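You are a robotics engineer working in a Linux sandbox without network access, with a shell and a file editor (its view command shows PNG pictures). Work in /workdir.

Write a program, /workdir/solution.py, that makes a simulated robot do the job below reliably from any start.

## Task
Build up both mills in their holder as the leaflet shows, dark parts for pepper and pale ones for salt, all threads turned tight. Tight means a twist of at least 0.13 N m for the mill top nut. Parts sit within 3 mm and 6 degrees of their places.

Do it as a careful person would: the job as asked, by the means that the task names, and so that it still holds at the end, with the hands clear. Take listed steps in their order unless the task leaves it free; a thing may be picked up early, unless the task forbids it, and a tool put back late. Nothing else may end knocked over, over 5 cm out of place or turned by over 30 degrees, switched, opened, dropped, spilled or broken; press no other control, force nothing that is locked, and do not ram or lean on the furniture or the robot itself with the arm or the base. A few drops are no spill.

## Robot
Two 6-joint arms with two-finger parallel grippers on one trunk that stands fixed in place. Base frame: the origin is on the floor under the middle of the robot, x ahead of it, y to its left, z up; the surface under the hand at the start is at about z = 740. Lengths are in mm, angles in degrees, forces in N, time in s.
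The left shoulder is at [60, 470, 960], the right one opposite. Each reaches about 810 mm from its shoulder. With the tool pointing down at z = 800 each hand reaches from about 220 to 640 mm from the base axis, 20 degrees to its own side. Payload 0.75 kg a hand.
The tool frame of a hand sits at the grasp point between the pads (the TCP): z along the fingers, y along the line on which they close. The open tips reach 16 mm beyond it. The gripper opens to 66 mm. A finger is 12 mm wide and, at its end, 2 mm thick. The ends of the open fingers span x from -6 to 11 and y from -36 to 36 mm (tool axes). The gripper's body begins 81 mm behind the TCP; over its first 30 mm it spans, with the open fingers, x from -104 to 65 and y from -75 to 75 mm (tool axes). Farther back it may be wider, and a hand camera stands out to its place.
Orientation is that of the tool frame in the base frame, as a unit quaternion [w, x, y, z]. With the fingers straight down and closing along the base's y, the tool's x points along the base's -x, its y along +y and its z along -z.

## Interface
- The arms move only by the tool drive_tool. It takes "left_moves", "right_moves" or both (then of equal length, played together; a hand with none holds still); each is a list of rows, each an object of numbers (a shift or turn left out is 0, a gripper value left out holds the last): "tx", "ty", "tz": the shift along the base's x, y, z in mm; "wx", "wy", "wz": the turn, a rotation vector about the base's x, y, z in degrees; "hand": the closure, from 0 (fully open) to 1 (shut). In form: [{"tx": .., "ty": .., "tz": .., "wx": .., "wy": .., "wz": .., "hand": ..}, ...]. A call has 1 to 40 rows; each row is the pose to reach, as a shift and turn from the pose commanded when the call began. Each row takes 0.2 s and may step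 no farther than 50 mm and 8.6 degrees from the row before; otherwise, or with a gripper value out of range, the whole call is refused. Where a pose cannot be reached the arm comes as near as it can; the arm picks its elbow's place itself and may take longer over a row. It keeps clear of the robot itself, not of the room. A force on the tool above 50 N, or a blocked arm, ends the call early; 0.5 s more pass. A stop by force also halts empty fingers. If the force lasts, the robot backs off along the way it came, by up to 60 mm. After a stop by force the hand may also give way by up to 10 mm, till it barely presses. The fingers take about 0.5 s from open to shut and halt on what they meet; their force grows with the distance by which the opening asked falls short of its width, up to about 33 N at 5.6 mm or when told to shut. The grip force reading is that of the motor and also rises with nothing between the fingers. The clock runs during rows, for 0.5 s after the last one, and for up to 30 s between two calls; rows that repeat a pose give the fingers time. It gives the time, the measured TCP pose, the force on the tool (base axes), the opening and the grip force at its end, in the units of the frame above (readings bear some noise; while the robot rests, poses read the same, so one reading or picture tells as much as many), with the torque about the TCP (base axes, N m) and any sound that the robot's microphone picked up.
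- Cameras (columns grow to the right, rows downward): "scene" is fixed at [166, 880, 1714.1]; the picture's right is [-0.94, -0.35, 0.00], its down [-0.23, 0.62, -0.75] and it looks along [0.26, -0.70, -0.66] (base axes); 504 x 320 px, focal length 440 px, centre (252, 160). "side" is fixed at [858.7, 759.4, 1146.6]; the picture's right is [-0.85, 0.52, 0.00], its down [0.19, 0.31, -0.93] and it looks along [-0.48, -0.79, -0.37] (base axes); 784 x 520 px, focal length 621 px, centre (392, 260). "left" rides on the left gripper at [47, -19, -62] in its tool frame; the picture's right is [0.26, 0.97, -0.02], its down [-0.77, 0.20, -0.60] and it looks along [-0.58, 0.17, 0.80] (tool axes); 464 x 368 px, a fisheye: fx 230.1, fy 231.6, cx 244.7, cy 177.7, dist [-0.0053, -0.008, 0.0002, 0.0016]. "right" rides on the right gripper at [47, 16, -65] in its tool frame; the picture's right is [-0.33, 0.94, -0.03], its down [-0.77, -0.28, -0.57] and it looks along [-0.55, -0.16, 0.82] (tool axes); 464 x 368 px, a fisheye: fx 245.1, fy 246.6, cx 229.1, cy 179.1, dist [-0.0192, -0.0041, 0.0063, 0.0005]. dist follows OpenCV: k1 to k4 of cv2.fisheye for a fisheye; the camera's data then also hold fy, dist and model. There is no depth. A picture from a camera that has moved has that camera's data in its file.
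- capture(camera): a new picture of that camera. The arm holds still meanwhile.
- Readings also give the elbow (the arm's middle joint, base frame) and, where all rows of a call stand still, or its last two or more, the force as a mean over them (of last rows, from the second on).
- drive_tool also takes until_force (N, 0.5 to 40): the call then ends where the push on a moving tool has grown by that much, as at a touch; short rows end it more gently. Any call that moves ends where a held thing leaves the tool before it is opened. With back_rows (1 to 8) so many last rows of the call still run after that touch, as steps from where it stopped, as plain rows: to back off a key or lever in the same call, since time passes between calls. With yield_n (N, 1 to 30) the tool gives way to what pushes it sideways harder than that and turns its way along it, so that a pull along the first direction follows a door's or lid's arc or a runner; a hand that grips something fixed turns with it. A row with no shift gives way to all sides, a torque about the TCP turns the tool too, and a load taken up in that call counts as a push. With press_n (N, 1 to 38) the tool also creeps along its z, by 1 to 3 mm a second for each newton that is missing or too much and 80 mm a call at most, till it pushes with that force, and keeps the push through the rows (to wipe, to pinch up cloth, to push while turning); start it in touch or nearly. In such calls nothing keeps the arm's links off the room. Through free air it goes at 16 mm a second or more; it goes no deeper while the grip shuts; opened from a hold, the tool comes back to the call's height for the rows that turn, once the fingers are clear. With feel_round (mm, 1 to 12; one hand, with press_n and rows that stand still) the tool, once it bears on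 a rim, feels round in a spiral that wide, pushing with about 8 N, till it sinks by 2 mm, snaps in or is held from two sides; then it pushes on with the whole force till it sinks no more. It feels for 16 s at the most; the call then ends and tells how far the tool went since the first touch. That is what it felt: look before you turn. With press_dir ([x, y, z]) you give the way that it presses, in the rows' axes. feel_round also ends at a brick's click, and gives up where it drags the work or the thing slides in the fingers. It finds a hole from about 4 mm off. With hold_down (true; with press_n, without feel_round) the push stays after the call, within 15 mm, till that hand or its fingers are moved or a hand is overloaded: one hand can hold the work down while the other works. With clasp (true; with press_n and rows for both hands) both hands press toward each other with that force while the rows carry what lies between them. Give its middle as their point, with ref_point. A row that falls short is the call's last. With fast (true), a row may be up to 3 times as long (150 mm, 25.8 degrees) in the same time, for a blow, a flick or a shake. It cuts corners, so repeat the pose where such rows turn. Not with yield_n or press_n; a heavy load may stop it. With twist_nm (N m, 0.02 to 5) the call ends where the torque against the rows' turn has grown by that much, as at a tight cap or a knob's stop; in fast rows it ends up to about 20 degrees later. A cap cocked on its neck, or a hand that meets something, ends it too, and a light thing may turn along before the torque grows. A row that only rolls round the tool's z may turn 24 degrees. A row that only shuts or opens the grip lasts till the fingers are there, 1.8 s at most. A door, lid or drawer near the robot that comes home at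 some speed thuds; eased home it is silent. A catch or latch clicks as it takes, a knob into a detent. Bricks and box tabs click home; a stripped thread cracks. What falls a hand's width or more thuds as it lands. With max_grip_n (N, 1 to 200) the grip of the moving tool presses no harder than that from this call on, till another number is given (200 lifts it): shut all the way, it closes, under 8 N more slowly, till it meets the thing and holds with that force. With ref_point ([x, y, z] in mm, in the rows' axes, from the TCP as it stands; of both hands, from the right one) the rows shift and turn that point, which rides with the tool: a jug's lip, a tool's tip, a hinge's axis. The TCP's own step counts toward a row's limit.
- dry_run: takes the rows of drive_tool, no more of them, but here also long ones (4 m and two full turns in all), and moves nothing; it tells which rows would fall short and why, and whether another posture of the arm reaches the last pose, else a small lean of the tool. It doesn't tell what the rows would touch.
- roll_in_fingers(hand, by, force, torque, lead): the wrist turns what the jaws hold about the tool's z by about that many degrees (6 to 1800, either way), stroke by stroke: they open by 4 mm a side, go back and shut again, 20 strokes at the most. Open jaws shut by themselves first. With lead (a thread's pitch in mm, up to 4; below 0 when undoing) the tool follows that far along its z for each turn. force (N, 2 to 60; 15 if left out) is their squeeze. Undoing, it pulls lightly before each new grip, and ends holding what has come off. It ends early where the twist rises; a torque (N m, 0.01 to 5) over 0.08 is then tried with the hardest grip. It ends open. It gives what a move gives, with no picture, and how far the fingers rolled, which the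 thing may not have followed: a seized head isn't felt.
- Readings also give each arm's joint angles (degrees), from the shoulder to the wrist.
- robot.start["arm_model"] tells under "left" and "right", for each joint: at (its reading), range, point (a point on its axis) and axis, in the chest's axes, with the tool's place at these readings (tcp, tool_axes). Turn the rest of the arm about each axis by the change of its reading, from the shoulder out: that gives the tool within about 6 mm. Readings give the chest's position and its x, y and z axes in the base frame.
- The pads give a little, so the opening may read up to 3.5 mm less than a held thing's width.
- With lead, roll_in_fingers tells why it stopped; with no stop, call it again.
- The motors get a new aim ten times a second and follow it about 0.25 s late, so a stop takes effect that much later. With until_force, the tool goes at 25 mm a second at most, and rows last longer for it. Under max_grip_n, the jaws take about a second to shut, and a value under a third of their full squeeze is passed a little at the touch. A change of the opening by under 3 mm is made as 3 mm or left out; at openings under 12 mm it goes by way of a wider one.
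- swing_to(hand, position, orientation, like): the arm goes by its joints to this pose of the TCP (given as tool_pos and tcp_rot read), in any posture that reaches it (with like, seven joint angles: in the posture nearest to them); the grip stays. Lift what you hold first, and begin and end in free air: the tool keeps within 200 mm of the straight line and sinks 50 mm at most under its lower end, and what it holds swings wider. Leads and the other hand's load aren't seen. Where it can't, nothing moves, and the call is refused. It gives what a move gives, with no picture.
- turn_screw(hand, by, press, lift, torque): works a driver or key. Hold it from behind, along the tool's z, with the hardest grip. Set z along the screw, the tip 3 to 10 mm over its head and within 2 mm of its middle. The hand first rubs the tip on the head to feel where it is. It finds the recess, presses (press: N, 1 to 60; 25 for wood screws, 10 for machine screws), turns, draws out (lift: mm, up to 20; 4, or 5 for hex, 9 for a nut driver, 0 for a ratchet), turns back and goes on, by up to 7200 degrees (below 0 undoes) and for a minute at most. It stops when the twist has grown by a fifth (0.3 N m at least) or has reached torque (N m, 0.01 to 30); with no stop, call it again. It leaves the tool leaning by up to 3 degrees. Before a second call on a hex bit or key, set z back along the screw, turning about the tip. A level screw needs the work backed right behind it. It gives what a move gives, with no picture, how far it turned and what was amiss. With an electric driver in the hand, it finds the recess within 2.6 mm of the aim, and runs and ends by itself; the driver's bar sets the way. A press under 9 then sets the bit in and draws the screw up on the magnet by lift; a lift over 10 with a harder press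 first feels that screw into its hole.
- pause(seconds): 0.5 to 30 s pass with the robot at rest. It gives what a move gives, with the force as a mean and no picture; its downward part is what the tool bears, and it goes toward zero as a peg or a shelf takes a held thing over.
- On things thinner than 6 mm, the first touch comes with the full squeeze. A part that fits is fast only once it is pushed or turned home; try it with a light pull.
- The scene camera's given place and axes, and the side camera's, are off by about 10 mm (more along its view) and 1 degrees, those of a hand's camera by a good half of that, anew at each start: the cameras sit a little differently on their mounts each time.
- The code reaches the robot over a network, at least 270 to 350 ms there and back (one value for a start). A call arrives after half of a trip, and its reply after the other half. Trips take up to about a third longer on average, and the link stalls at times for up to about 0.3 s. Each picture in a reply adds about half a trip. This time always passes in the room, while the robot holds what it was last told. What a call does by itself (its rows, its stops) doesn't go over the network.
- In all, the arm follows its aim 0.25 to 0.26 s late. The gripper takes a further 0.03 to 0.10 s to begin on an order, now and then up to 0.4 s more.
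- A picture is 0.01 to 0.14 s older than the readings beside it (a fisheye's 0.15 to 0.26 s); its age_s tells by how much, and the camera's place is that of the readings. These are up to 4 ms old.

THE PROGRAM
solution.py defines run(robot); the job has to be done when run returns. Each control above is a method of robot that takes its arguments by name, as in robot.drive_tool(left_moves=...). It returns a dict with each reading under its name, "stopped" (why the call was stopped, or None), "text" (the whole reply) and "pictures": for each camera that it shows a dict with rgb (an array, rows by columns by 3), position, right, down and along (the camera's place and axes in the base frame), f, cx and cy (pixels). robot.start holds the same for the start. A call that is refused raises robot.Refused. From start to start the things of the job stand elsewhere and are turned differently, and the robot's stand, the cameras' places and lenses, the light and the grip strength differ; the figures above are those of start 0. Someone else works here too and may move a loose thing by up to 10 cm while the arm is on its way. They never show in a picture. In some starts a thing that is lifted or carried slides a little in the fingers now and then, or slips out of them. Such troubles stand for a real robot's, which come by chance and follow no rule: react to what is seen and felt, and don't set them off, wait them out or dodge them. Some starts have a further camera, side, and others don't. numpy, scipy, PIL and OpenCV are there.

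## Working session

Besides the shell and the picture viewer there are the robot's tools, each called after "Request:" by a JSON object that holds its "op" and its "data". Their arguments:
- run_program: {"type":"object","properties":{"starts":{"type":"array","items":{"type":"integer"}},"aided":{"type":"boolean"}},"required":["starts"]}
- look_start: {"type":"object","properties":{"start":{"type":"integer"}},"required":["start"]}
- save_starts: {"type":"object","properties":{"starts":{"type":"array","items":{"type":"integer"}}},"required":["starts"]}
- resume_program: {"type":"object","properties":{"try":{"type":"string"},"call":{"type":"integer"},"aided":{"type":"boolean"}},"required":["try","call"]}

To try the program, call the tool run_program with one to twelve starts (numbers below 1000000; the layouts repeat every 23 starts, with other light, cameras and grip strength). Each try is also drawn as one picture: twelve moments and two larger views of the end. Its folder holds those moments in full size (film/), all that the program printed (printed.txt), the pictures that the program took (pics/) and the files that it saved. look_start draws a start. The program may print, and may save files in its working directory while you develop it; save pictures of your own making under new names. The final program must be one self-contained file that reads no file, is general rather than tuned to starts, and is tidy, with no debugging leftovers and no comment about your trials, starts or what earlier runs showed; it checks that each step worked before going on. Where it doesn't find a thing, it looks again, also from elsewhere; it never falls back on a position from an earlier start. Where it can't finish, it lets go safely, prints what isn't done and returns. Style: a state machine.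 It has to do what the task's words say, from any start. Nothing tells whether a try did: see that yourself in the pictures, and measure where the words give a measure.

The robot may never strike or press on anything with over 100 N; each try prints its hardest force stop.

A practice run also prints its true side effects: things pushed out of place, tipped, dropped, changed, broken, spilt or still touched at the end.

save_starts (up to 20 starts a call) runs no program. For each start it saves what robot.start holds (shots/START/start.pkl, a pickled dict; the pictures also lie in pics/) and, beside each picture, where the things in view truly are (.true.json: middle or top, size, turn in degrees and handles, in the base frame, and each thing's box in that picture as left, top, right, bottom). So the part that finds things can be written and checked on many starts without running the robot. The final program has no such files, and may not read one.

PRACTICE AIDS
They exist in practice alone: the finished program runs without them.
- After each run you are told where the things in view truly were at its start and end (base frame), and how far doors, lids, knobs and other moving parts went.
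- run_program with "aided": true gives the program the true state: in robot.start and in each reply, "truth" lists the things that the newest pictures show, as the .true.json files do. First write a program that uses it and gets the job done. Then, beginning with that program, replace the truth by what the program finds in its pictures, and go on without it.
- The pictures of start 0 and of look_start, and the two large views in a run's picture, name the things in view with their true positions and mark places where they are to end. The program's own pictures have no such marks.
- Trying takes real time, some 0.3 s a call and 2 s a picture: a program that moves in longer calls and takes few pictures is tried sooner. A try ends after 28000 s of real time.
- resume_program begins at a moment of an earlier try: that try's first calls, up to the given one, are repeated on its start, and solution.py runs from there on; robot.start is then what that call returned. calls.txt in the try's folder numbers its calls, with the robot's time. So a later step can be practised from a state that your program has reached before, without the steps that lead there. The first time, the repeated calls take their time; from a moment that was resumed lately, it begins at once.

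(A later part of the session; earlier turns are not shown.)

Request:
{"op": "run_program", "data": {"starts": [101,105,106,19,27,23,100,6], "aided": true}}

```text
start 101: the program ran to its end; ended at 1530 s after 935 calls; force stops 0; side effects: none; picture: runs/048_start101/film.png
truly, at the start (base frame, mm): mill holder middle [534.0, -18.0, 764.0], turned 158.0 degrees; pepper grinder shaft middle [595.0, 180.0, 833.0], turned -36.0 degrees; pepper grinder ring middle [483.0, 381.0, 757.0], turned -1.0 degrees; mill spring middle [421.0, 185.0, 771.0], turned -104.0 degrees; pepper mill body middle [372.0, 363.0, 800.0], turned 110.0 degrees; shaft guide middle [453.0, 307.0, 765.0], turned 51.0 degrees; pepper mill head middle [471.0, 222.0, 774.0], turned 124.0 degrees; salt grinder shaft middle [622.0, -232.0, 833.0], turned 57.0 degrees; salt grinder ring middle [668.0, -380.0, 757.0], turned -178.0 degrees; mill spring middle [625.0, -303.0, 771.0], turned 38.0 degrees; salt mill body middle [557.0, -384.0, 807.0], turned -122.0 degrees; shaft guide middle [459.0, -222.0, 765.0], turned 126.0 degrees; salt mill head middle [531.0, -300.0, 774.0], turned -175.0 degrees; mill top nut middle [427.0, 110.0, 766.0], turned -18.0 degrees; mill top nut middle [414.0, -250.0, 759.0], turned 74.0 degrees; parts board middle [507.0, 228.0, 760.0], turned -77.0 degrees
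truly, at the end (base frame, mm): mill holder middle [529.0, -22.0, 764.0], turned 158.0 degrees; pepper grinder shaft middle [576.0, -46.0, 839.0], turned -25.0 degrees; pepper grinder ring middle [577.0, -47.0, 778.0], turned 55.0 degrees; mill spring middle [478.0, -7.0, 798.0], turned 62.0 degrees; pepper mill body middle [576.0, -46.0, 821.0], turned 117.0 degrees; shaft guide middle [576.0, -46.0, 873.0], turned 46.0 degrees; pepper mill head middle [576.0, -46.0, 887.0], turned 86.0 degrees; salt grinder shaft middle [479.0, -7.0, 839.0], turned 94.0 degrees; salt grinder ring middle [479.0, -6.0, 778.0], turned -168.0 degrees; mill spring middle [576.0, -47.0, 798.0], turned 121.0 degrees; salt mill body middle [479.0, -6.0, 821.0], turned -130.0 degrees; shaft guide middle [479.0, -7.0, 873.0], turned -164.0 degrees; salt mill head middle [479.0, -7.0, 887.0], turned -94.0 degrees; mill top nut middle [479.0, -7.0, 914.0], turned 112.0 degrees; mill top nut middle [576.0, -46.0, 914.0], turned 11.0 degrees; parts board middle [507.0, 228.0, 760.0], turned -77.0 degrees
salt nut: tight, the wrist read 0.39 N m
pepper nut: tight, the wrist read 0.34 N m
pepper mill: built up and tight
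salt mill: built up and tight

start 105: the program ran to its end; ended at 1834 s after 1124 calls; force stops 0; side effects: none; picture: runs/048_start105/film.png
truly, at the start (base frame, mm): mill holder middle [518.0, -84.0, 756.0], turned -172.0 degrees; pepper grinder shaft middle [595.0, 124.0, 826.0], turned -160.0 degrees; pepper grinder ring middle [487.0, 332.0, 749.0], turned -172.0 degrees; mill spring middle [541.0, 143.0, 763.0], turned -32.0 degrees; pepper mill body middle [570.0, 262.0, 800.0], turned -156.0 degrees; shaft guide middle [482.0, 110.0, 757.0], turned 113.0 degrees; pepper mill head middle [407.0, 316.0, 759.0], turned 175.0 degrees; salt grinder shaft middle [684.0, -281.0, 826.0], turned 72.0 degrees; salt grinder ring middle [653.0, -207.0, 749.0], turned 170.0 degrees; mill spring middle [596.0, -294.0, 763.0], turned 59.0 degrees; salt mill body middle [758.0, -405.0, 783.0], turned 89.0 degrees; shaft guide middle [573.0, -231.0, 757.0], turned -116.0 degrees; salt mill head middle [564.0, -336.0, 766.0], turned 113.0 degrees; mill top nut middle [493.0, 235.0, 758.0], turned -43.0 degrees; mill top nut middle [469.0, -269.0, 750.0], turned -168.0 degrees; parts board middle [507.0, 178.0, 752.0], turned -80.0 degrees
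truly, at the end (base frame, mm): mill holder middle [515.0, -84.0, 756.0], turned -172.0 degrees; pepper grinder shaft middle [570.0, -81.0, 833.0], turned 126.0 degrees; pepper grinder ring middle [569.0, -81.0, 770.0], turned -163.0 degrees; mill spring middle [569.0, -82.0, 791.0], turned -32.0 degrees; pepper mill body middle [569.0, -81.0, 814.0], turned 153.0 degrees; shaft guide middle [463.0, -96.0, 868.0], turned 103.0 degrees; pepper mill head middle [570.0, -80.0, 883.0], turned -162.0 degrees; salt grinder shaft middle [463.0, -97.0, 833.0], turned -116.0 degrees; salt grinder ring middle [462.0, -96.0, 770.0], turned 121.0 degrees; mill spring middle [462.0, -97.0, 791.0], turned 155.0 degrees; salt mill body middle [463.0, -96.0, 814.0], turned -150.0 degrees; shaft guide middle [570.0, -81.0, 868.0], turned -47.0 degrees; salt mill head middle [463.0, -96.0, 883.0], turned 136.0 degrees; mill top nut middle [463.0, -96.0, 910.0], turned -137.0 degrees; mill top nut middle [570.0, -81.0, 910.0], turned -174.0 degrees; parts board middle [507.0, 178.0, 752.0], turned -80.0 degrees
pepper nut: tight, the wrist read 0.27 N m
salt nut: tight, the wrist read 0.31 N m
pepper mill: built up and tight
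salt mill: built up and tight

start 106: the program ran to its end; ended at 1709 s after 994 calls; force stops 0; side effects: none; picture: runs/048_start106/film.png
truly, at the start (base frame, mm): mill holder middle [519.0, -34.0, 759.0], turned -178.0 degrees; pepper grinder shaft middle [624.0, 131.0, 828.0], turned 37.0 degrees; pepper grinder ring middle [641.0, -326.0, 760.0], turned -108.0 degrees; mill spring middle [533.0, 181.0, 765.0], turned 99.0 degrees; pepper mill body middle [623.0, 263.0, 802.0], turned -100.0 degrees; shaft guide middle [579.0, 186.0, 760.0], turned 64.0 degrees; pepper mill head middle [430.0, 274.0, 769.0], turned -107.0 degrees; salt grinder shaft middle [628.0, -239.0, 828.0], turned 60.0 degrees; salt grinder ring middle [499.0, -326.0, 760.0], turned 17.0 degrees; mill spring middle [580.0, -258.0, 765.0], turned 150.0 degrees; salt mill body middle [687.0, -297.0, 802.0], turned -86.0 degrees; shaft guide middle [491.0, 145.0, 760.0], turned 135.0 degrees; salt mill head middle [514.0, -216.0, 769.0], turned 27.0 degrees; mill top nut middle [449.0, 221.0, 761.0], turned 55.0 degrees; mill top nut middle [520.0, -432.0, 753.0], turned -24.0 degrees; parts board middle [582.0, -292.0, 755.0], turned -82.0 degrees
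truly, at the end (base frame, mm): mill holder middle [494.0, -19.0, 759.0], turned -175.0 degrees; pepper grinder shaft middle [547.0, -19.0, 834.0], turned -58.0 degrees; pepper grinder ring middle [546.0, -19.0, 773.0], turned -24.0 degrees; mill spring middle [546.0, -19.0, 793.0], turned 30.0 degrees; pepper mill body middle [547.0, -19.0, 815.0], turned -168.0 degrees; shaft guide middle [441.0, -29.0, 868.0], turned 70.0 degrees; pepper mill head middle [546.0, -19.0, 883.0], turned -102.0 degrees; salt grinder shaft middle [442.0, -29.0, 834.0], turned -119.0 degrees; salt grinder ring middle [441.0, -28.0, 773.0], turned 52.0 degrees; mill spring middle [441.0, -29.0, 793.0], turned -165.0 degrees; salt mill body middle [442.0, -28.0, 815.0], turned -21.0 degrees; shaft guide middle [546.0, -19.0, 868.0], turned -9.0 degrees; salt mill head middle [441.0, -28.0, 883.0], turned 32.0 degrees; mill top nut middle [442.0, -29.0, 909.0], turned -123.0 degrees; mill top nut middle [547.0, -19.0, 909.0], turned 174.0 degrees; parts board middle [581.0, -293.0, 755.0], turned -82.0 degrees
pepper nut: tight, the wrist read 0.35 N m
salt nut: tight, the wrist read 0.47 N m
put_back: no clear way for the hand
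pepper mill: built up and tight
salt mill: built up and tight

start 19: the program ran to its end; ended at 2458 s after 1513 calls; force stops 0; side effects: none; picture: runs/048_start19/film.png
truly, at the start (base frame, mm): mill holder middle [537.0, -53.0, 749.0], turned -152.0 degrees; pepper grinder shaft middle [640.0, -216.0, 817.0], turned 25.0 degrees; pepper grinder ring middle [465.0, 169.0, 750.0], turned 170.0 degrees; mill spring middle [557.0, 263.0, 756.0], turned -137.0 degrees; pepper mill body middle [649.0, 316.0, 792.0], turned -16.0 degrees; shaft guide middle [660.0, 403.0, 743.0], turned -101.0 degrees; pepper mill head middle [541.0, -388.0, 759.0], turned 48.0 degrees; salt grinder shaft middle [634.0, 175.0, 817.0], turned 70.0 degrees; salt grinder ring middle [700.0, -250.0, 746.0], turned -29.0 degrees; mill spring middle [452.0, -324.0, 748.0], turned -37.0 degrees; salt mill body middle [616.0, -326.0, 792.0], turned 23.0 degrees; shaft guide middle [471.0, -235.0, 750.0], turned 163.0 degrees; salt mill head middle [491.0, 249.0, 759.0], turned 133.0 degrees; mill top nut middle [582.0, 399.0, 744.0], turned -176.0 degrees; mill top nut middle [586.0, -218.0, 751.0], turned -94.0 degrees; parts board middle [580.0, -294.0, 745.0], turned -79.0 degrees
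truly, at the end (base frame, mm): mill holder middle [325.0, 20.0, 749.0], turned -157.0 degrees; pepper grinder shaft middle [375.0, 35.0, 824.0], turned 19.0 degrees; pepper grinder ring middle [375.0, 35.0, 763.0], turned 132.0 degrees; mill spring middle [375.0, 35.0, 783.0], turned 148.0 degrees; pepper mill body middle [376.0, 35.0, 805.0], turned -81.0 degrees; shaft guide middle [313.0, 165.0, 759.0], turned 176.0 degrees; pepper mill head middle [376.0, 35.0, 871.0], turned 81.0 degrees; salt grinder shaft middle [317.0, 135.0, 763.0], turned 3.0 degrees; salt grinder ring middle [325.0, 73.0, 771.0], turned -6.0 degrees; mill spring middle [316.0, 144.0, 761.0], turned -174.0 degrees; salt mill body middle [319.0, 113.0, 766.0], turned -166.0 degrees; shaft guide middle [376.0, 35.0, 857.0], turned -141.0 degrees; salt mill head middle [311.0, 179.0, 758.0], turned -6.0 degrees; mill top nut middle [375.0, 35.0, 898.0], turned 120.0 degrees; mill top nut middle [307.0, 208.0, 753.0], turned 178.0 degrees; parts board middle [580.0, -294.0, 745.0], turned -79.0 degrees
pick: the guide isn't in the fingers
regrip: stopped in row 2 (left hand): the held thing left the tool; the commanded pose is now the measured one
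pepper nut: tight, the wrist read 0.27 N m
regrip: the nut isn't where it was
check: the nut doesn't show on its mill
check: the nut doesn't show on its mill
check: the nut doesn't show on its mill
check: the nut doesn't show on its mill
check: the nut doesn't show on its mill
choose: a nut isn't to be seen
dev stop start 13

start 27: the program ran to its end; ended at 2039 s after 1275 calls; force stops 0; side effects: none; picture: runs/048_start27/film.png
truly, at the start (base frame, mm): mill holder middle [554.0, -89.0, 754.0], turned -114.0 degrees; pepper grinder shaft middle [588.0, 81.0, 823.0], turned 38.0 degrees; pepper grinder ring middle [546.0, 102.0, 755.0], turned -108.0 degrees; mill spring middle [468.0, 160.0, 761.0], turned 168.0 degrees; pepper mill body middle [607.0, 255.0, 798.0], turned 127.0 degrees; shaft guide middle [399.0, 327.0, 748.0], turned -157.0 degrees; pepper mill head middle [397.0, 129.0, 763.0], turned 29.0 degrees; salt grinder shaft middle [607.0, -260.0, 823.0], turned 55.0 degrees; salt grinder ring middle [423.0, -379.0, 755.0], turned -23.0 degrees; mill spring middle [544.0, -240.0, 761.0], turned -76.0 degrees; salt mill body middle [341.0, -231.0, 764.0], turned -88.0 degrees; shaft guide middle [431.0, -328.0, 756.0], turned -132.0 degrees; salt mill head middle [523.0, -307.0, 765.0], turned -108.0 degrees; mill top nut middle [520.0, 202.0, 757.0], turned 134.0 degrees; mill top nut middle [644.0, -298.0, 749.0], turned 132.0 degrees; parts board middle [529.0, 161.0, 751.0], turned -102.0 degrees
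truly, at the end (base frame, mm): mill holder middle [552.0, -88.0, 754.0], turned -114.0 degrees; pepper grinder shaft middle [578.0, -42.0, 830.0], turned 2.0 degrees; pepper grinder ring middle [577.0, -43.0, 769.0], turned -130.0 degrees; mill spring middle [577.0, -42.0, 789.0], turned 148.0 degrees; pepper mill body middle [578.0, -42.0, 811.0], turned 58.0 degrees; shaft guide middle [536.0, -138.0, 863.0], turned -21.0 degrees; pepper mill head middle [577.0, -42.0, 878.0], turned 47.0 degrees; salt grinder shaft middle [536.0, -138.0, 830.0], turned -177.0 degrees; salt grinder ring middle [537.0, -138.0, 769.0], turned 179.0 degrees; mill spring middle [536.0, -137.0, 789.0], turned 41.0 degrees; salt mill body middle [536.0, -138.0, 811.0], turned -101.0 degrees; shaft guide middle [577.0, -42.0, 863.0], turned -153.0 degrees; salt mill head middle [535.0, -138.0, 878.0], turned -72.0 degrees; mill top nut middle [578.0, -42.0, 905.0], turned -138.0 degrees; mill top nut middle [536.0, -138.0, 905.0], turned -93.0 degrees; parts board middle [504.0, -335.0, 751.0], turned -102.0 degrees
pepper nut: tight, the wrist read 0.28 N m
pick: the nut isn't in the fingers
salt nut: tight, the wrist read 0.28 N m
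pepper mill: built up and tight
salt mill: built up and tight

start 23: the program ran to its end; ended at 3243 s after 1885 calls; force stops 0; side effects: none; picture: runs/048_start23/film.png
truly, at the start (base frame, mm): mill holder middle [540.0, -108.0, 754.0], turned 165.0 degrees; pepper grinder shaft middle [628.0, 99.0, 821.0], turned -120.0 degrees; pepper grinder ring middle [652.0, 339.0, 747.0], turned 70.0 degrees; mill spring middle [560.0, 320.0, 753.0], turned -175.0 degrees; pepper mill body middle [623.0, 160.0, 796.0], turned 171.0 degrees; shaft guide middle [497.0, 309.0, 748.0], turned -5.0 degrees; pepper mill head middle [532.0, -421.0, 764.0], turned 67.0 degrees; salt grinder shaft middle [608.0, -264.0, 821.0], turned -167.0 degrees; salt grinder ring middle [412.0, -219.0, 747.0], turned -142.0 degrees; mill spring middle [661.0, -253.0, 753.0], turned 31.0 degrees; salt mill body middle [521.0, -325.0, 796.0], turned 31.0 degrees; shaft guide middle [620.0, -449.0, 752.0], turned 134.0 degrees; salt mill head middle [531.0, 159.0, 764.0], turned 104.0 degrees; mill top nut middle [443.0, 285.0, 749.0], turned 145.0 degrees; mill top nut middle [480.0, -268.0, 756.0], turned -58.0 degrees; parts board middle [539.0, -334.0, 750.0], turned -86.0 degrees
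truly, at the end (base frame, mm): mill holder middle [301.0, -12.0, 754.0], turned 170.0 degrees; pepper grinder shaft middle [351.0, -25.0, 828.0], turned 107.0 degrees; pepper grinder ring middle [351.0, -26.0, 768.0], turned 1.0 degrees; mill spring middle [251.0, -8.0, 787.0], turned 137.0 degrees; pepper mill body middle [350.0, -25.0, 809.0], turned 123.0 degrees; shaft guide middle [350.0, -25.0, 861.0], turned -12.0 degrees; pepper mill head middle [350.0, -25.0, 875.0], turned 44.0 degrees; salt grinder shaft middle [251.0, -8.0, 828.0], turned -10.0 degrees; salt grinder ring middle [250.0, -7.0, 768.0], turned -50.0 degrees; mill spring middle [350.0, -25.0, 787.0], turned 100.0 degrees; salt mill body middle [250.0, -7.0, 809.0], turned 127.0 degrees; shaft guide middle [251.0, -7.0, 861.0], turned -95.0 degrees; salt mill head middle [250.0, -7.0, 875.0], turned 68.0 degrees; mill top nut middle [148.0, -100.0, 749.0], turned 83.0 degrees; mill top nut middle [351.0, -25.0, 901.0], turned 80.0 degrees; parts board middle [539.0, -334.0, 750.0], turned -86.0 degrees
pick: the head isn't where it was
pepper nut: tight, the wrist read 0.27 N m
lift: the nut isn't in the fingers
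check: the nut doesn't show on its mill
check: the nut doesn't show on its mill
pick: the nut isn't where it was
pick: the nut isn't where it was
lift: the nut isn't in the fingers
check: the nut doesn't show on its mill
dev stop start 13

start 100: the program ran to its end; ended at 3016 s after 1716 calls; force stops 0; side effects: none; picture: runs/048_start100/film.png
truly, at the start (base frame, mm): mill holder middle [552.0, -46.0, 759.0], turned 120.0 degrees; pepper grinder shaft middle [634.0, 120.0, 829.0], turned -11.0 degrees; pepper grinder ring middle [449.0, 371.0, 753.0], turned -144.0 degrees; mill spring middle [631.0, 210.0, 766.0], turned -50.0 degrees; pepper mill body middle [583.0, 247.0, 803.0], turned -10.0 degrees; shaft guide middle [491.0, 146.0, 761.0], turned 36.0 degrees; pepper mill head middle [425.0, 129.0, 767.0], turned 74.0 degrees; salt grinder shaft middle [593.0, -248.0, 829.0], turned -81.0 degrees; salt grinder ring middle [384.0, -390.0, 758.0], turned 159.0 degrees; mill spring middle [513.0, -242.0, 766.0], turned -83.0 degrees; salt mill body middle [683.0, -284.0, 770.0], turned -106.0 degrees; shaft guide middle [382.0, -319.0, 759.0], turned 50.0 degrees; salt mill head middle [493.0, -303.0, 770.0], turned -58.0 degrees; mill top nut middle [535.0, 348.0, 754.0], turned 27.0 degrees; mill top nut middle [539.0, -461.0, 754.0], turned 57.0 degrees; parts board middle [506.0, -301.0, 755.0], turned -101.0 degrees
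truly, at the end (base frame, mm): mill holder middle [302.0, -5.0, 759.0], turned 112.0 degrees; pepper grinder shaft middle [317.0, -56.0, 836.0], turned -126.0 degrees; pepper grinder ring middle [318.0, -56.0, 774.0], turned 165.0 degrees; mill spring middle [278.0, 42.0, 794.0], turned -137.0 degrees; pepper mill body middle [317.0, -56.0, 817.0], turned -170.0 degrees; shaft guide middle [278.0, 44.0, 870.0], turned 0.0 degrees; pepper mill head middle [317.0, -56.0, 885.0], turned 36.0 degrees; salt grinder shaft middle [278.0, 43.0, 836.0], turned -13.0 degrees; salt grinder ring middle [278.0, 43.0, 774.0], turned 82.0 degrees; mill spring middle [317.0, -57.0, 794.0], turned -16.0 degrees; salt mill body middle [278.0, 43.0, 817.0], turned 49.0 degrees; shaft guide middle [317.0, -56.0, 870.0], turned 54.0 degrees; salt mill head middle [278.0, 44.0, 885.0], turned 68.0 degrees; mill top nut middle [278.0, 44.0, 912.0], turned 66.0 degrees; mill top nut middle [197.0, -172.0, 754.0], turned -136.0 degrees; parts board middle [507.0, -301.0, 755.0], turned -101.0 degrees
pick: the body isn't in the fingers
pick: the body isn't in the fingers
salt nut: tight, the wrist read 0.57 N m
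aim: the nut isn't in the fingers
choose: a nut isn't to be seen
choose: a nut isn't to be seen
choose: a nut isn't to be seen
choose: a nut isn't to be seen
choose: a nut isn't to be seen
choose: a nut isn't to be seen
dev stop start 13

start 6: the program ran to its end; ended at 2027 s after 1244 calls; force stops 0; side effects: none; picture: runs/048_start6/film.png
truly, at the start (base frame, mm): mill holder middle [493.0, 30.0, 761.0], turned 40.0 degrees; pepper grinder shaft middle [588.0, 205.0, 831.0], turned -49.0 degrees; pepper grinder ring middle [464.0, 432.0, 755.0], turned 127.0 degrees; mill spring middle [540.0, 323.0, 768.0], turned 103.0 degrees; pepper mill body middle [539.0, 444.0, 798.0], turned 127.0 degrees; shaft guide middle [578.0, -230.0, 763.0], turned 94.0 degrees; pepper mill head middle [560.0, -295.0, 772.0], turned -134.0 degrees; salt grinder shaft middle [615.0, -143.0, 831.0], turned -174.0 degrees; salt grinder ring middle [429.0, 184.0, 762.0], turned 76.0 degrees; mill spring middle [484.0, -142.0, 768.0], turned -131.0 degrees; salt mill body middle [646.0, -206.0, 805.0], turned -154.0 degrees; shaft guide middle [463.0, -347.0, 759.0], turned -102.0 degrees; salt mill head middle [612.0, 297.0, 772.0], turned -115.0 degrees; mill top nut middle [489.0, 182.0, 764.0], turned 175.0 degrees; mill top nut middle [462.0, -202.0, 764.0], turned 37.0 degrees; parts board middle [516.0, 276.0, 758.0], turned -93.0 degrees
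truly, at the end (base frame, mm): mill holder middle [489.0, 34.0, 761.0], turned 41.0 degrees; pepper grinder shaft middle [446.0, 3.0, 838.0], turned -82.0 degrees; pepper grinder ring middle [446.0, 3.0, 776.0], turned -86.0 degrees; mill spring middle [525.0, 72.0, 796.0], turned 8.0 degrees; pepper mill body middle [446.0, 3.0, 819.0], turned -65.0 degrees; pepper mill head middle [446.0, 2.0, 887.0], turned -64.0 degrees; salt grinder shaft middle [526.0, 72.0, 838.0], turned 157.0 degrees; salt grinder ring middle [526.0, 72.0, 776.0], turned 87.0 degrees; salt mill body middle [526.0, 73.0, 819.0], turned -142.0 degrees; shaft guide middle [446.0, 2.0, 872.0], turned -62.0 degrees; salt mill head middle [526.0, 72.0, 887.0], turned 159.0 degrees; mill top nut middle [526.0, 72.0, 913.0], turned 166.0 degrees; mill top nut middle [446.0, 3.0, 913.0], turned 157.0 degrees; parts board middle [516.0, 276.0, 758.0], turned -93.0 degrees; parts board middle [561.0, -228.0, 758.0], turned -74.0 degrees
aim: stopped in row 5 (left hand): the held thing left the tool; the commanded pose is now the measured one
aim: the shaft isn't where it was
pepper nut: tight, the wrist read 0.32 N m
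salt nut: tight, the wrist read 0.32 N m
pepper mill: built up and tight
salt mill: built up and tight
```

```bash
cd /workdir; cat tools/lg; n=$(grep -n " pick 13 " runs/048_start19/dev.txt | head -1 | cut -d: -f1); sed -n "$n,+48p" runs/048_start19/dev.txt | cut -c1-230; echo; grep -B8 -A3 "held thing left" runs/048_start19/dev.txt | cut -c1-200 | head -14
```

```text
#!/bin/bash
# lg RUN FROM TO [grep -v pattern]: the log between two call numbers, condensed
/workdir/tools/log.sh $1 | awk -v a=$2 -v b=$3 '/^[0-9]/{n=$1} n>=a&&n<=b' | awk '/measure_held|fit [0-9]+ (pick|check)/{k=$2 $3; if(k==last) next; last=k} {print}' | sed -E 's/^([0-9]+) [0-9]+s /\1 /; s/true-fit/tf/; s/moved/mv/; s/measure_//; s/ fit //; s/; the commanded pose.*//; s/drive_tool //' | grep -vE "${4:-^$}" | cut -c1-230
957 2211s pick 13 right salt nut None [ 587.  -219.7  749. ] pitch 0 h 10 
   fit 964 pick nut [ 586.5 -219.4  749.3] moved [-0.6  0.4  0.4] tilt 1.2 m 0.47 true-fit [-0.5  1.4  1.7] tilt 0
   likeness 1.86 tilt 1
   likeness 0.49 tilt 157
   adv 969 True (-1.1 0.3 17.7) (-2.1 -0.5 10.7) (-0.3 0.5 6.1) (0.2 0.6 3.5) (1.4 -0.3 2.0)
970 2234s lift 13
   fit 972 measure_held nut [-1.3  0.1 12.9] moved [ 0.1  0.1 -0.8] tilt 0.2 m 0.41 true-fit [-0.5  1.2  1.3] tilt 0
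   fit 972 measure_held nut [-0.6  0.4 11.9] moved [ 0.8  0.4 -1.8] tilt 1.3 m 0.46 true-fit [-1.1  1.7  0.4] tilt 0
972 2238s aim 13 gap 22.1
   fit 977 measure_held nut [-1.   0.  12.6] moved [ 0.4  0.  -1.2] tilt 1.1 m 0.47 true-fit [-0.1  1.7  0.4] tilt 1
   fit 977 measure_held nut [-0.1  0.3 11.5] moved [ 1.3  0.3 -2.3] tilt 2.6 m 0.54 true-fit [-1.   1.2 -0.7] tilt 1
   fit 977 nut_is_square nut [-0.2  0.3 11.6] moved [ 1.2  0.3 -2.1] tilt 2.5 m 0.54 true-fit [-0.9  1.3 -0.5] tilt 1
   fit 977 measure_mill head [278.2 -18.5 872.5] moved [ 1.8 -0.8  0.4] tilt 0.8 m 0.26 true-fit [-1.2  2.5 -1.5] tilt 0
   fit 977 measure_rod shaft [277.7 -18.5 824.5] moved [-1.   0.9 -0.2] tilt 0.7 m 0.24 true-fit [-0.7  2.5 -0.5] tilt 0 dyaw -1
977 2254s thread 13
   adv 987 True (1.1 2.5 8.7) (1.1 2.0 7.2) (0.0 0.4 6.6) (-0.1 0.3 5.7) (0.2 0.8 4.4) (-0.2 -0.2 -0.3) (-0.1 0.1 -1.8) (-0.1 -0.5 -4.4) (0.6 -0.4 -5.3)
   bear 0.2 [0.7 1.5 0.2] F 8.1 gap 22.1 [-151.0]
   adv 992 True (2.1 3.9 3.3) (1.7 3.5 3.8)
   fit 994 nut_has_caught head [281.6 -12.5 872.5] moved [3.4 6.  0. ] tilt 0.8 m 0.23 true-fit [-2.6  0.5  0.5] tilt 2
   fit 996 nut_has_caught head [279.4 -11.6 872.5] moved [1.2 6.9 0. ] tilt 0.8 m 0.24 true-fit [-1.4  0.6  0.5] tilt 2
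   caught True
997 2358s regrip 13
   bear -0.8 [ 0.3 -0.  -0.1] F -3.0 gap 22.4 [-151.0]
   fit 1001 regrip nut [277.9 -17.  902.1] moved [-0.6 -1.   1.5] tilt 0.0 m 0.38 true-fit [-0.9  2.   0.9] tilt 0
   adv 1004 True (2.2 1.4 -3.6) (0.1 -2.4 -4.2) (-0.5 -1.9 -2.1)
   bear 0.2 [ 0.6  3.3 -0.1] F 7.1 gap 22.4 [-151.0]
1006 2391s screw 13
1007 2410s regrip 13
   bear -0.8 [0.8 2.4 0.1] F 0.3 gap 21.8 [-151.0]
   fit 1013 regrip nut [275.9 -18.2 900.2] moved [-2.  -1.2 -1.9] tilt 0.0 m 0.42 true-fit [0.1 3.2 1.8] tilt 0
   adv 1019 True (2.9 1.9 19.0) (0.4 -0.7 13.1) (0.2 0.2 7.3) (-0.3 0.2 1.6) (-0.5 0.0 0.1) (-0.6 -0.6 -0.8)
   bear 0.2 [ 0.1  0.7 -1.6] F 7.1 gap 23.1 [-151.0]
1021 2435s screw 13
1022 2452s regrip 13
   bear -0.8 [1.  1.8 0.1] F -0.5 gap 21.4 [-151.0]
   fit 1026 regrip nut [275.9 -17.2 900. ] moved [ 0.   1.  -0.3] tilt 0.0 m 0.33 true-fit [0.1 2.2 1. ] tilt 0
   adv 1029 True (-1.2 -0.4 -7.2) (-0.8 0.2 -0.9) (-0.8 0.2 -0.8)
   bear 0.2 [ 1.5  2.7 -1.3] F 6.9 gap 23.1 [-151.0]
1031 2475s screw 13
1032 2491s regrip 13
   bear -0.8 [1.3 2.8 0.1] F 0.3 gap 22.8 [-151.0]
   fit 1036 regrip nut [279.  -15.6 900.1] moved [3.1 1.6 0.1] tilt 0.0 m 0.36 true-fit [-1.   1.6 -0.1] tilt 1
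   adv 1039 True (-1.1 -0.4 -9.2) (-1.4 -1.8 -4.7) (0.8 -0.3 -1.2)
   bear 0.2 [ 1.   1.7 -1.4] F 5.8 gap 23.1 [-151.0]
1041 2522s screw 13
1042 2539s regrip 13
   bear -0.8 [1.2 2.4 0.2] F -0.3 gap 22.8 [-151.0]
   fit 1048 regrip nut [278.6 -17.2 898.6] moved [-0.4 -1.5 -1.5] tilt 0.0 m 0.45 true-fit [-0.6  2.2  0.4] tilt 1
   adv 1054 True (1.2 1.9 17.3) (0.5 0.4 15.0) (0.5 -0.0 7.3) (-0.1 -1.3 0.2) (-0.5 -1.4 -0.7) (-0.5 -1.7 -3.1)

   fit 820 regrip nut [369.6  31.2 900.3] moved [ 0.2 -0.3 -0.7] tilt 0.0 m 0.41 true-fit [-2.6  2.8 -0.3] tilt 0
   adv 823 True (0.0 -0.1 -2.0) (-0.2 0.2 -2.0) (-0.5 0.6 -1.4)
   bear 0.2 [ 0.4  0.1 -1.8] F 6.3 gap 23.1 [-150.0]
825 1566s screw 12
826 1589s regrip 12
   bear -0.8 [ 0.3 -0.5 -0. ] F 2.2 gap 22.4 [-150.0]
   fit 832 regrip nut [369.   31.8 899.5] moved [-0.5  0.6 -0.9] tilt 0.0 m 0.43 true-fit [-2.   3.2 -0.5] tilt 0
   adv 835 False (0.4 -0.8 18.3) (0.1 -0.5 14.7) (0.7 -1.0 10.4)
   ! 836 drive_tool {'max_grip_n': 13} stopped in row 2 (left hand): the held thing left the tool; the commanded pose is now the measured one | 
  >> regrip: stopped in row 2 (left hand): the held thing left the tool; the commanded pose is now the measured one
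836 1618s recover 12
838 1625s check 12
   fit 844 measure_mill head [368.   30.6 870.5] moved [-1.3 -2.7 -1. ] tilt 1.1 m 0.38 true-fit [-1.   3.4  0.5] tilt 0
```

```bash
cd /workdir; n=$(grep -n " pick 13 " runs/048_start23/dev.txt | head -1 | cut -d: -f1); sed -n "$n,\$p" runs/048_start23/dev.txt | grep -v "likeness\|nut_has_caught\|measure_mill\| check nut\|start 13\|survey 13\|recover 13" | cut -c1-200 | head -75; for f in runs/048_*/dev.txt; do echo $f $(grep -h "^   caught" $f | awk '{printf "%s ",$2}'); done
```

```text
997 2645s pick 13 left salt nut None [445.8 285.3 744.7] pitch 0 h 10 
   fit 1003 pick nut [445.3 285.8 745. ] moved [-0.5  0.6  0.3] tilt 0.7 m 0.38 true-fit [-2.3 -0.8  4. ] tilt 0
   adv 1008 True (2.9 -2.8 26.0) (-1.0 -1.2 14.2) (-0.9 -0.2 6.3) (-0.7 0.1 3.3) (-1.7 0.7 -0.6)
1009 2658s lift 13
   fit 1011 measure_held nut [-0.3  0.2 10. ] moved [-0.1  0.2 -0.7] tilt 0.3 m 0.47 true-fit [-2.3 -0.1  3. ] tilt 0
   fit 1011 measure_held nut [0.3 0.2 9.2] moved [ 0.5  0.2 -1.5] tilt 1.6 m 0.51 true-fit [-1.8  0.3  2.2] tilt 0
1011 2661s aim 13 gap 21.8
   fit 1016 measure_held nut [-0.3  0.4 10.4] moved [-0.1  0.4 -0.2] tilt 0.3 m 0.43 true-fit [-2.1 -1.8  1.9] tilt 0
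   fit 1016 measure_held nut [-0.1  0.5 10.3] moved [ 0.1  0.5 -0.4] tilt 2.5 m 0.45 true-fit [-1.9 -1.5  1.7] tilt 0
   fit 1016 nut_is_square nut [-0.1  0.4 10.3] moved [ 0.1  0.4 -0.4] tilt 2.3 m 0.45 true-fit [-1.9 -1.5  1.8] tilt 0
   fit 1016 measure_rod shaft [252.7  -5.5 827.9] moved [-1.4  1.4 -0.1] tilt 0.4 m 0.20 true-fit [-2.7 -1.5  0.1] tilt 0 dyaw -1
1016 2670s thread 13
   adv 1026 True (-1.5 0.7 9.1) (-0.8 0.7 7.9) (-0.7 0.8 4.8) (-0.4 0.2 3.8) (0.3 -0.3 2.9) (0.3 0.1 0.6) (-0.3 0.7 -2.1) (0.1 0.1 -3.9) (0.5 -0.1 -5.1)
   bear 0.2 [ 0.6 -1.2 -0.1] F 8.4 gap 21.8 [170.0]
   adv 1041 True (0.8 1.0 12.8) (0.4 0.4 7.3) (-0.5 0.7 5.8) (-0.6 -0.7 2.7) (-0.6 -0.3 1.8) (-0.7 -0.1 -0.4) (-0.4 -1.0 -1.2) (-0.5 -0.6 -3.7) (-0.4 -0.9 -5.8)
   bear 0.2 [ 0.2  1.1 -5. ] F 1.7 gap 20.6 [170.0]
   adv 1056 True (-0.3 -2.3 12.7) (-0.4 -0.7 7.8) (-0.4 -0.2 5.3) (-0.7 0.1 3.3) (0.3 -0.3 1.7) (0.4 -0.2 -0.6) (0.3 -0.2 -2.4) (0.2 0.3 -4.1) (-0.2 1.2 -6.8)
   bear 0.2 [ 0.1  0.  -2.6] F 6.5 gap 20.6 [170.0]
   adv 1071 True (-1.9 0.0 8.4) (-2.6 1.3 6.7) (-1.6 0.7 5.5) (1.6 -0.6 4.0) (1.8 -0.8 1.5) (1.4 -0.2 1.6) (0.9 -0.3 0.8) (-0.2 0.4 -4.3) (-0.1 0.6 -6.0)
   bear 0.2 [-0.1  0.4 -6.5] F 2.9 gap 19.1 [170.0]
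   adv 1086 True (-1.3 0.1 12.0) (-1.6 0.5 8.2) (-1.1 0.1 4.7) (-0.8 -0.8 4.0) (-0.9 -0.3 2.3) (-0.5 -0.8 0.9) (0.3 0.4 -2.4) (-0.0 0.6 -4.7) (-0.1 0.6 -5.7)
   bear 0.2 [ 0.9  0.4 -6.6] F 3.0 gap 19.1 [170.0]
1092 3005s lift 13
  >> lift: the nut isn't in the fingers
1096 3011s check 13
  >> check: the nut doesn't show on its mill
1167 3110s check 13
  >> check: the nut doesn't show on its mill
1238 3215s check 13
1243 3227s choose 13
1243 3227s pick 13 left salt nut None [251.4 361.8 753.6] pitch 0 h 10 
   fit 1248 pick nut [254.4 364.9 754.6] moved [3.1 3.1 1. ] tilt 4.9 m 0.09 true-fit [-8.4 -2.9 -5.6] tilt 180
1248 3234s choose 13
1248 3234s rearrange 13
1248 3237s pick 13 left salt nut None [249.4 363.9 748.5] pitch -132 h 10 aside
   fit 1253 pick nut [248.9 362.9 747.7] moved [-0.5 -1.  -0.8] tilt 175.8 m 0.19 true-fit [-2.9 -0.9  1.3] tilt 180
1253 3246s choose 13
1253 3246s rearrange 13
1253 3246s pick 13 left salt nut None [246.2 360.6 745.4] pitch 48 h 10 aside
   fit 1259 pick nut [245.2 363.2 744.9] moved [-1.   2.6 -0.5] tilt 84.5 m 0.19 true-fit [ 0.8 -1.2  4.1] tilt 180
   adv 1264 True (17.3 3.2 18.6) (8.7 2.1 11.3) (3.9 1.1 5.1) (2.6 1.5 3.6) (2.8 1.5 3.3)
1265 3260s lift 13
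   fit 1267 measure_held nut [ 3.2  0.6 15. ] moved [-0.2  0.6 -0.4] tilt 86.2 m 0.11 true-fit [ 0.1 -0.7  4.6] tilt 177
   fit 1267 measure_held nut [ 2.7  1.5 15.7] moved [-0.6  1.5  0.3] tilt 77.7 m 0.24 true-fit [ 0.6 -1.7  5.5] tilt 177
1267 3263s put_aside 13 gap 21.8
   fit 1270 measure_held nut [ 2.7  1.3 15.4] moved [-0.  -0.2 -0.2] tilt 0.5 m 0.15 true-fit [-3.3 -3.9  6.2] tilt 102
   fit 1270 measure_held nut [ 2.8  2.  17. ] moved [0.1 0.5 1.3] tilt 16.5 m 0.29 true-fit [-3.2 -5.2  7.5] tilt 102
   adv 1275 True (0.4 -1.6 5.3) (0.7 -1.3 1.8) (0.4 -0.3 -1.6) (0.5 -0.0 -2.4)
1343 3366s choose 13
   loose nut(476,365):0.53 holder 0.31
1343 3366s pick 13 left salt nut None [475.6 364.5 744.8] pitch 0 h 10 
   fit 1348 pick nut [476.1 364.4 744.8] moved [ 0.5 -0.1  0. ] tilt 1.8 m 0.16 true-fit [-3.1  0.6  4.2] tilt 180
1348 3379s choose 13
1348 3379s rearrange 13
1348 3382s pick 13 left salt nut None [476.  364.7 746.7] pitch -132 h 10 aside
   fit 1354 pick nut [476.4 364.6 746.2] moved [ 0.4 -0.1 -0.5] tilt 177.0 m 0.20 true-fit [-3.4  0.4  2.8] tilt 180
   adv 1359 True (-1.3 16.2 18.3) (-2.0 9.7 11.7) (-2.6 4.4 5.5) (-1.2 1.7 2.2) (0.0 0.8 0.5)
1360 3397s lift 13
   fit 1362 measure_held nut [ 3.2 -0.1 12.7] moved [ 0.4 -0.1  0.4] tilt 176.0 m 0.22 true-fit [-2.9 -0.7  2.7] tilt 179
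   fit 1362 measure_held nut [ 3.  -0.1 13.2] moved [ 0.1 -0.1  0.8] tilt 175.6 m 0.23 true-fit [-3.  -0.3  2.8] tilt 179
1362 3400s put_aside 13 gap 21.8
   fit 1365 measure_held nut [ 3.1  0.  12.7] moved [0.3 0.  0.4] tilt 90.0 m 0.18 true-fit [-2.5 -0.7  1.3] tilt 94
   fit 1365 measure_held nut [ 2.6  0.3 13.8] moved [-0.2  0.3  1.5] tilt 88.8 m 0.21 true-fit [-2.3 -1.2  2.4] tilt 94
   adv 1370 False (0.2 -1.3 5.0) (2.3 -1.4 3.2) (0.6 0.0 0.1) (-0.3 0.3 0.1)
1438 3516s choose 13
   loose nut(474,356):0.62 holder 0.26
1438 3516s pick 13 left salt nut None [474.  355.6 745.3] pitch 0 h 10 
   fit 1443 pick nut [474.6 356.4 744.9] moved [ 0.6  0.8 -0.4] tilt 3.2 m 0.12 true-fit [-2.6 -0.4  6.1] tilt 90
1443 3529s choose 13
1443 3529s pick 13 left salt nut None [474.5 356.8 745.1] pitch 0 h 10 
   fit 1448 pick nut [473.9 356.9 745.3] moved [-0.6  0.2  0.2] tilt 17.8 m 0.09 true-fit [-1.9 -0.9  5.7] tilt 90
  >> pick: the nut isn't where it was
1516 3625s choose 13
   loose nut(473,357)L17:0.80 holder 0.28
1516 3625s pick 13 left salt nut None [473.3 356.7 746. ] pitch 0 h 10 
runs/048_start100/dev.txt True
runs/048_start101/dev.txt True True
runs/048_start105/dev.txt True True
runs/048_start106/dev.txt True True
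runs/048_start19/dev.txt True True
runs/048_start23/dev.txt True False
runs/048_start27/dev.txt True True
runs/048_start6/dev.txt True True
```

```bash
cd /workdir; tools/lg 048_start19 1042 1160 "check" | sed -n '4,40p' | cut -c1-200; for s in 19 23 27 101 105 106 6 100; do echo "== $s"; grep -A3 -E "^[0-9]+ [0-9]+s (tighten)" runs/048_start$s/dev.txt | grep twists | cut -c1-120 | tr '\n' '|'; echo; grep "bear -0.8" runs/048_start$s/dev.txt | sed -E 's/.*gap ([0-9.]+).*/\1/' | tr '\n' ' '; echo; done
```

```text
 adv 1054 True (1.2 1.9 17.3) (0.5 0.4 15.0) (0.5 -0.0 7.3) (-0.1 -1.3 0.2) (-0.5 -1.4 -0.7) (-0.5 -1.7 -3.1)
 bear 0.2 [0.9 2.4 -1.7] F 5.4 gap 22.8 [-151.0]
1056 run_down 13
 twists 5 3 2 1 0 -2 0 -1 1 -3 3 5 -2 1 2 2 -4 -3 -1 -1 2 4 4 3 2 7 7 0 1 -1 7 5 6 6 0 0 6 -2 gap 22.4
1094 regrip 13
 bear -0.8 [1.2 2.7 0.2] F -0.1 gap 22.4 [-151.0]
1098 regrip nut [277.9 -17.1 898.8] mv [-0.8 0.1 0.2] tilt 0.0 m 0.29 tf [-1.9 2.1 0.2] tilt 0
 adv 1101 True (-0.9 -2.2 -9.3) (0.3 0.6 0.2) (0.3 0.6 0.2)
 bear 0.2 [1.5 3. -0.6] F 7.9 gap 22.4 [-151.0]
1103 run_down 13
 twists 4 3 6 -1 6 4 0 3 3 2 3 2 1 1 0 2 6 4 2 3 5 -2 3 7 0 4 4 4 2 4 1 6 5 7 15 gap 22.4
1138 tighten 13
 bear 1.2 [2.5 2.6 -1.] F 17.3 gap 22.1 [-151.0]
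 bear 0.2 [1.5 3. 0.] F 11.1 gap 20.7 [-151.0]
 twists 14 18 11 -3 7 gap 21.1
1147 run_down 13
 twists 16 gap 21.1
1148 tighten 13
 bear 1.2 [0.9 3. 0.] F 17.2 gap 20.7 [-151.0]
 twists gap 20.7
1150 regrip 13
 bear -0.8 [1.5 4. 0.4] F 0.2 gap 20.7 [-151.0]
1154 regrip nut [274.2 -16.9 899.9] mv [-3.7 0.1 1.1] tilt 0.0 m 0.05 tf [100.8 51.9 -1.9] tilt 0
 >> regrip: the nut isn't where it was
1154 recover 13
1161 mill head [284.5 -20.7 873.1] mv [6.3 -2.2 0.6] tilt 0.8 m 0.05 tf [91.5 55.7 -2.1] tilt 0
== 19
   twists 17 14 17 19 13 16 23 0 17 24 27 gap 37.1|   twists 14 18 11 -3 7 gap 21.1|   twists gap 20.7|
21.4 22.8 22.4 22.4 22.4 61.9 21.4 22.4 21.8 21.4 22.8 22.8 22.4 20.7 
== 23
   twists 8 10 10 9 8 10 10 9 13 7 5 10 gap 21.1|   twists 17 17 13 12 12 12 9 13 8 10 11 13 16 14 14 16 20 21 24 27 gap 36.7|
21.1 21.1 21.0 21.1 21.0 21.1 21.1 
== 27
   twists 11 12 21 26 18 24 22 28 28 gap 37.2|   twists 12 11 14 13 16 19 22 28 24 gap 37.2|
22.8 21.6 23.3 22.8 21.6 21.6 22.8 22.8 22.8 21.6 23.0 21.6 
== 101
   twists 7 8 10 13 11 13 22 28 20 30 39 gap 37.4|   twists 22 26 34 gap 37.2|
22.8 22.9 22.9 22.9 22.9 22.9 22.9 22.9 22.9 22.9 
== 105
   twists 12 16 15 10 18 21 27 26 gap 37.9|   twists 15 19 18 31 25 gap 38.4|
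23.8 23.4 23.6 23.4 23.4 23.8 23.2 23.8 23.2 23.7 23.6 23.4 
== 106
   twists 17 19 20 35 gap 37.4|   twists 16 19 17 18 17 33 47 gap 37.4|
22.7 23.0 23.0 23.0 23.1 22.8 23.0 23.1 22.8 23.3 
== 6
   twists 15 8 20 28 32 gap 37.8|   twists 23 26 32 gap 37.8|
23.0 23.2 23.0 23.0 23.0 23.2 22.0 21.8 22.5 23.0 21.8 23.5 
== 100
   twists 50 57 gap 38.4|
23.7 23.2 23.7 23.2 23.5 23.2 23.5 
```

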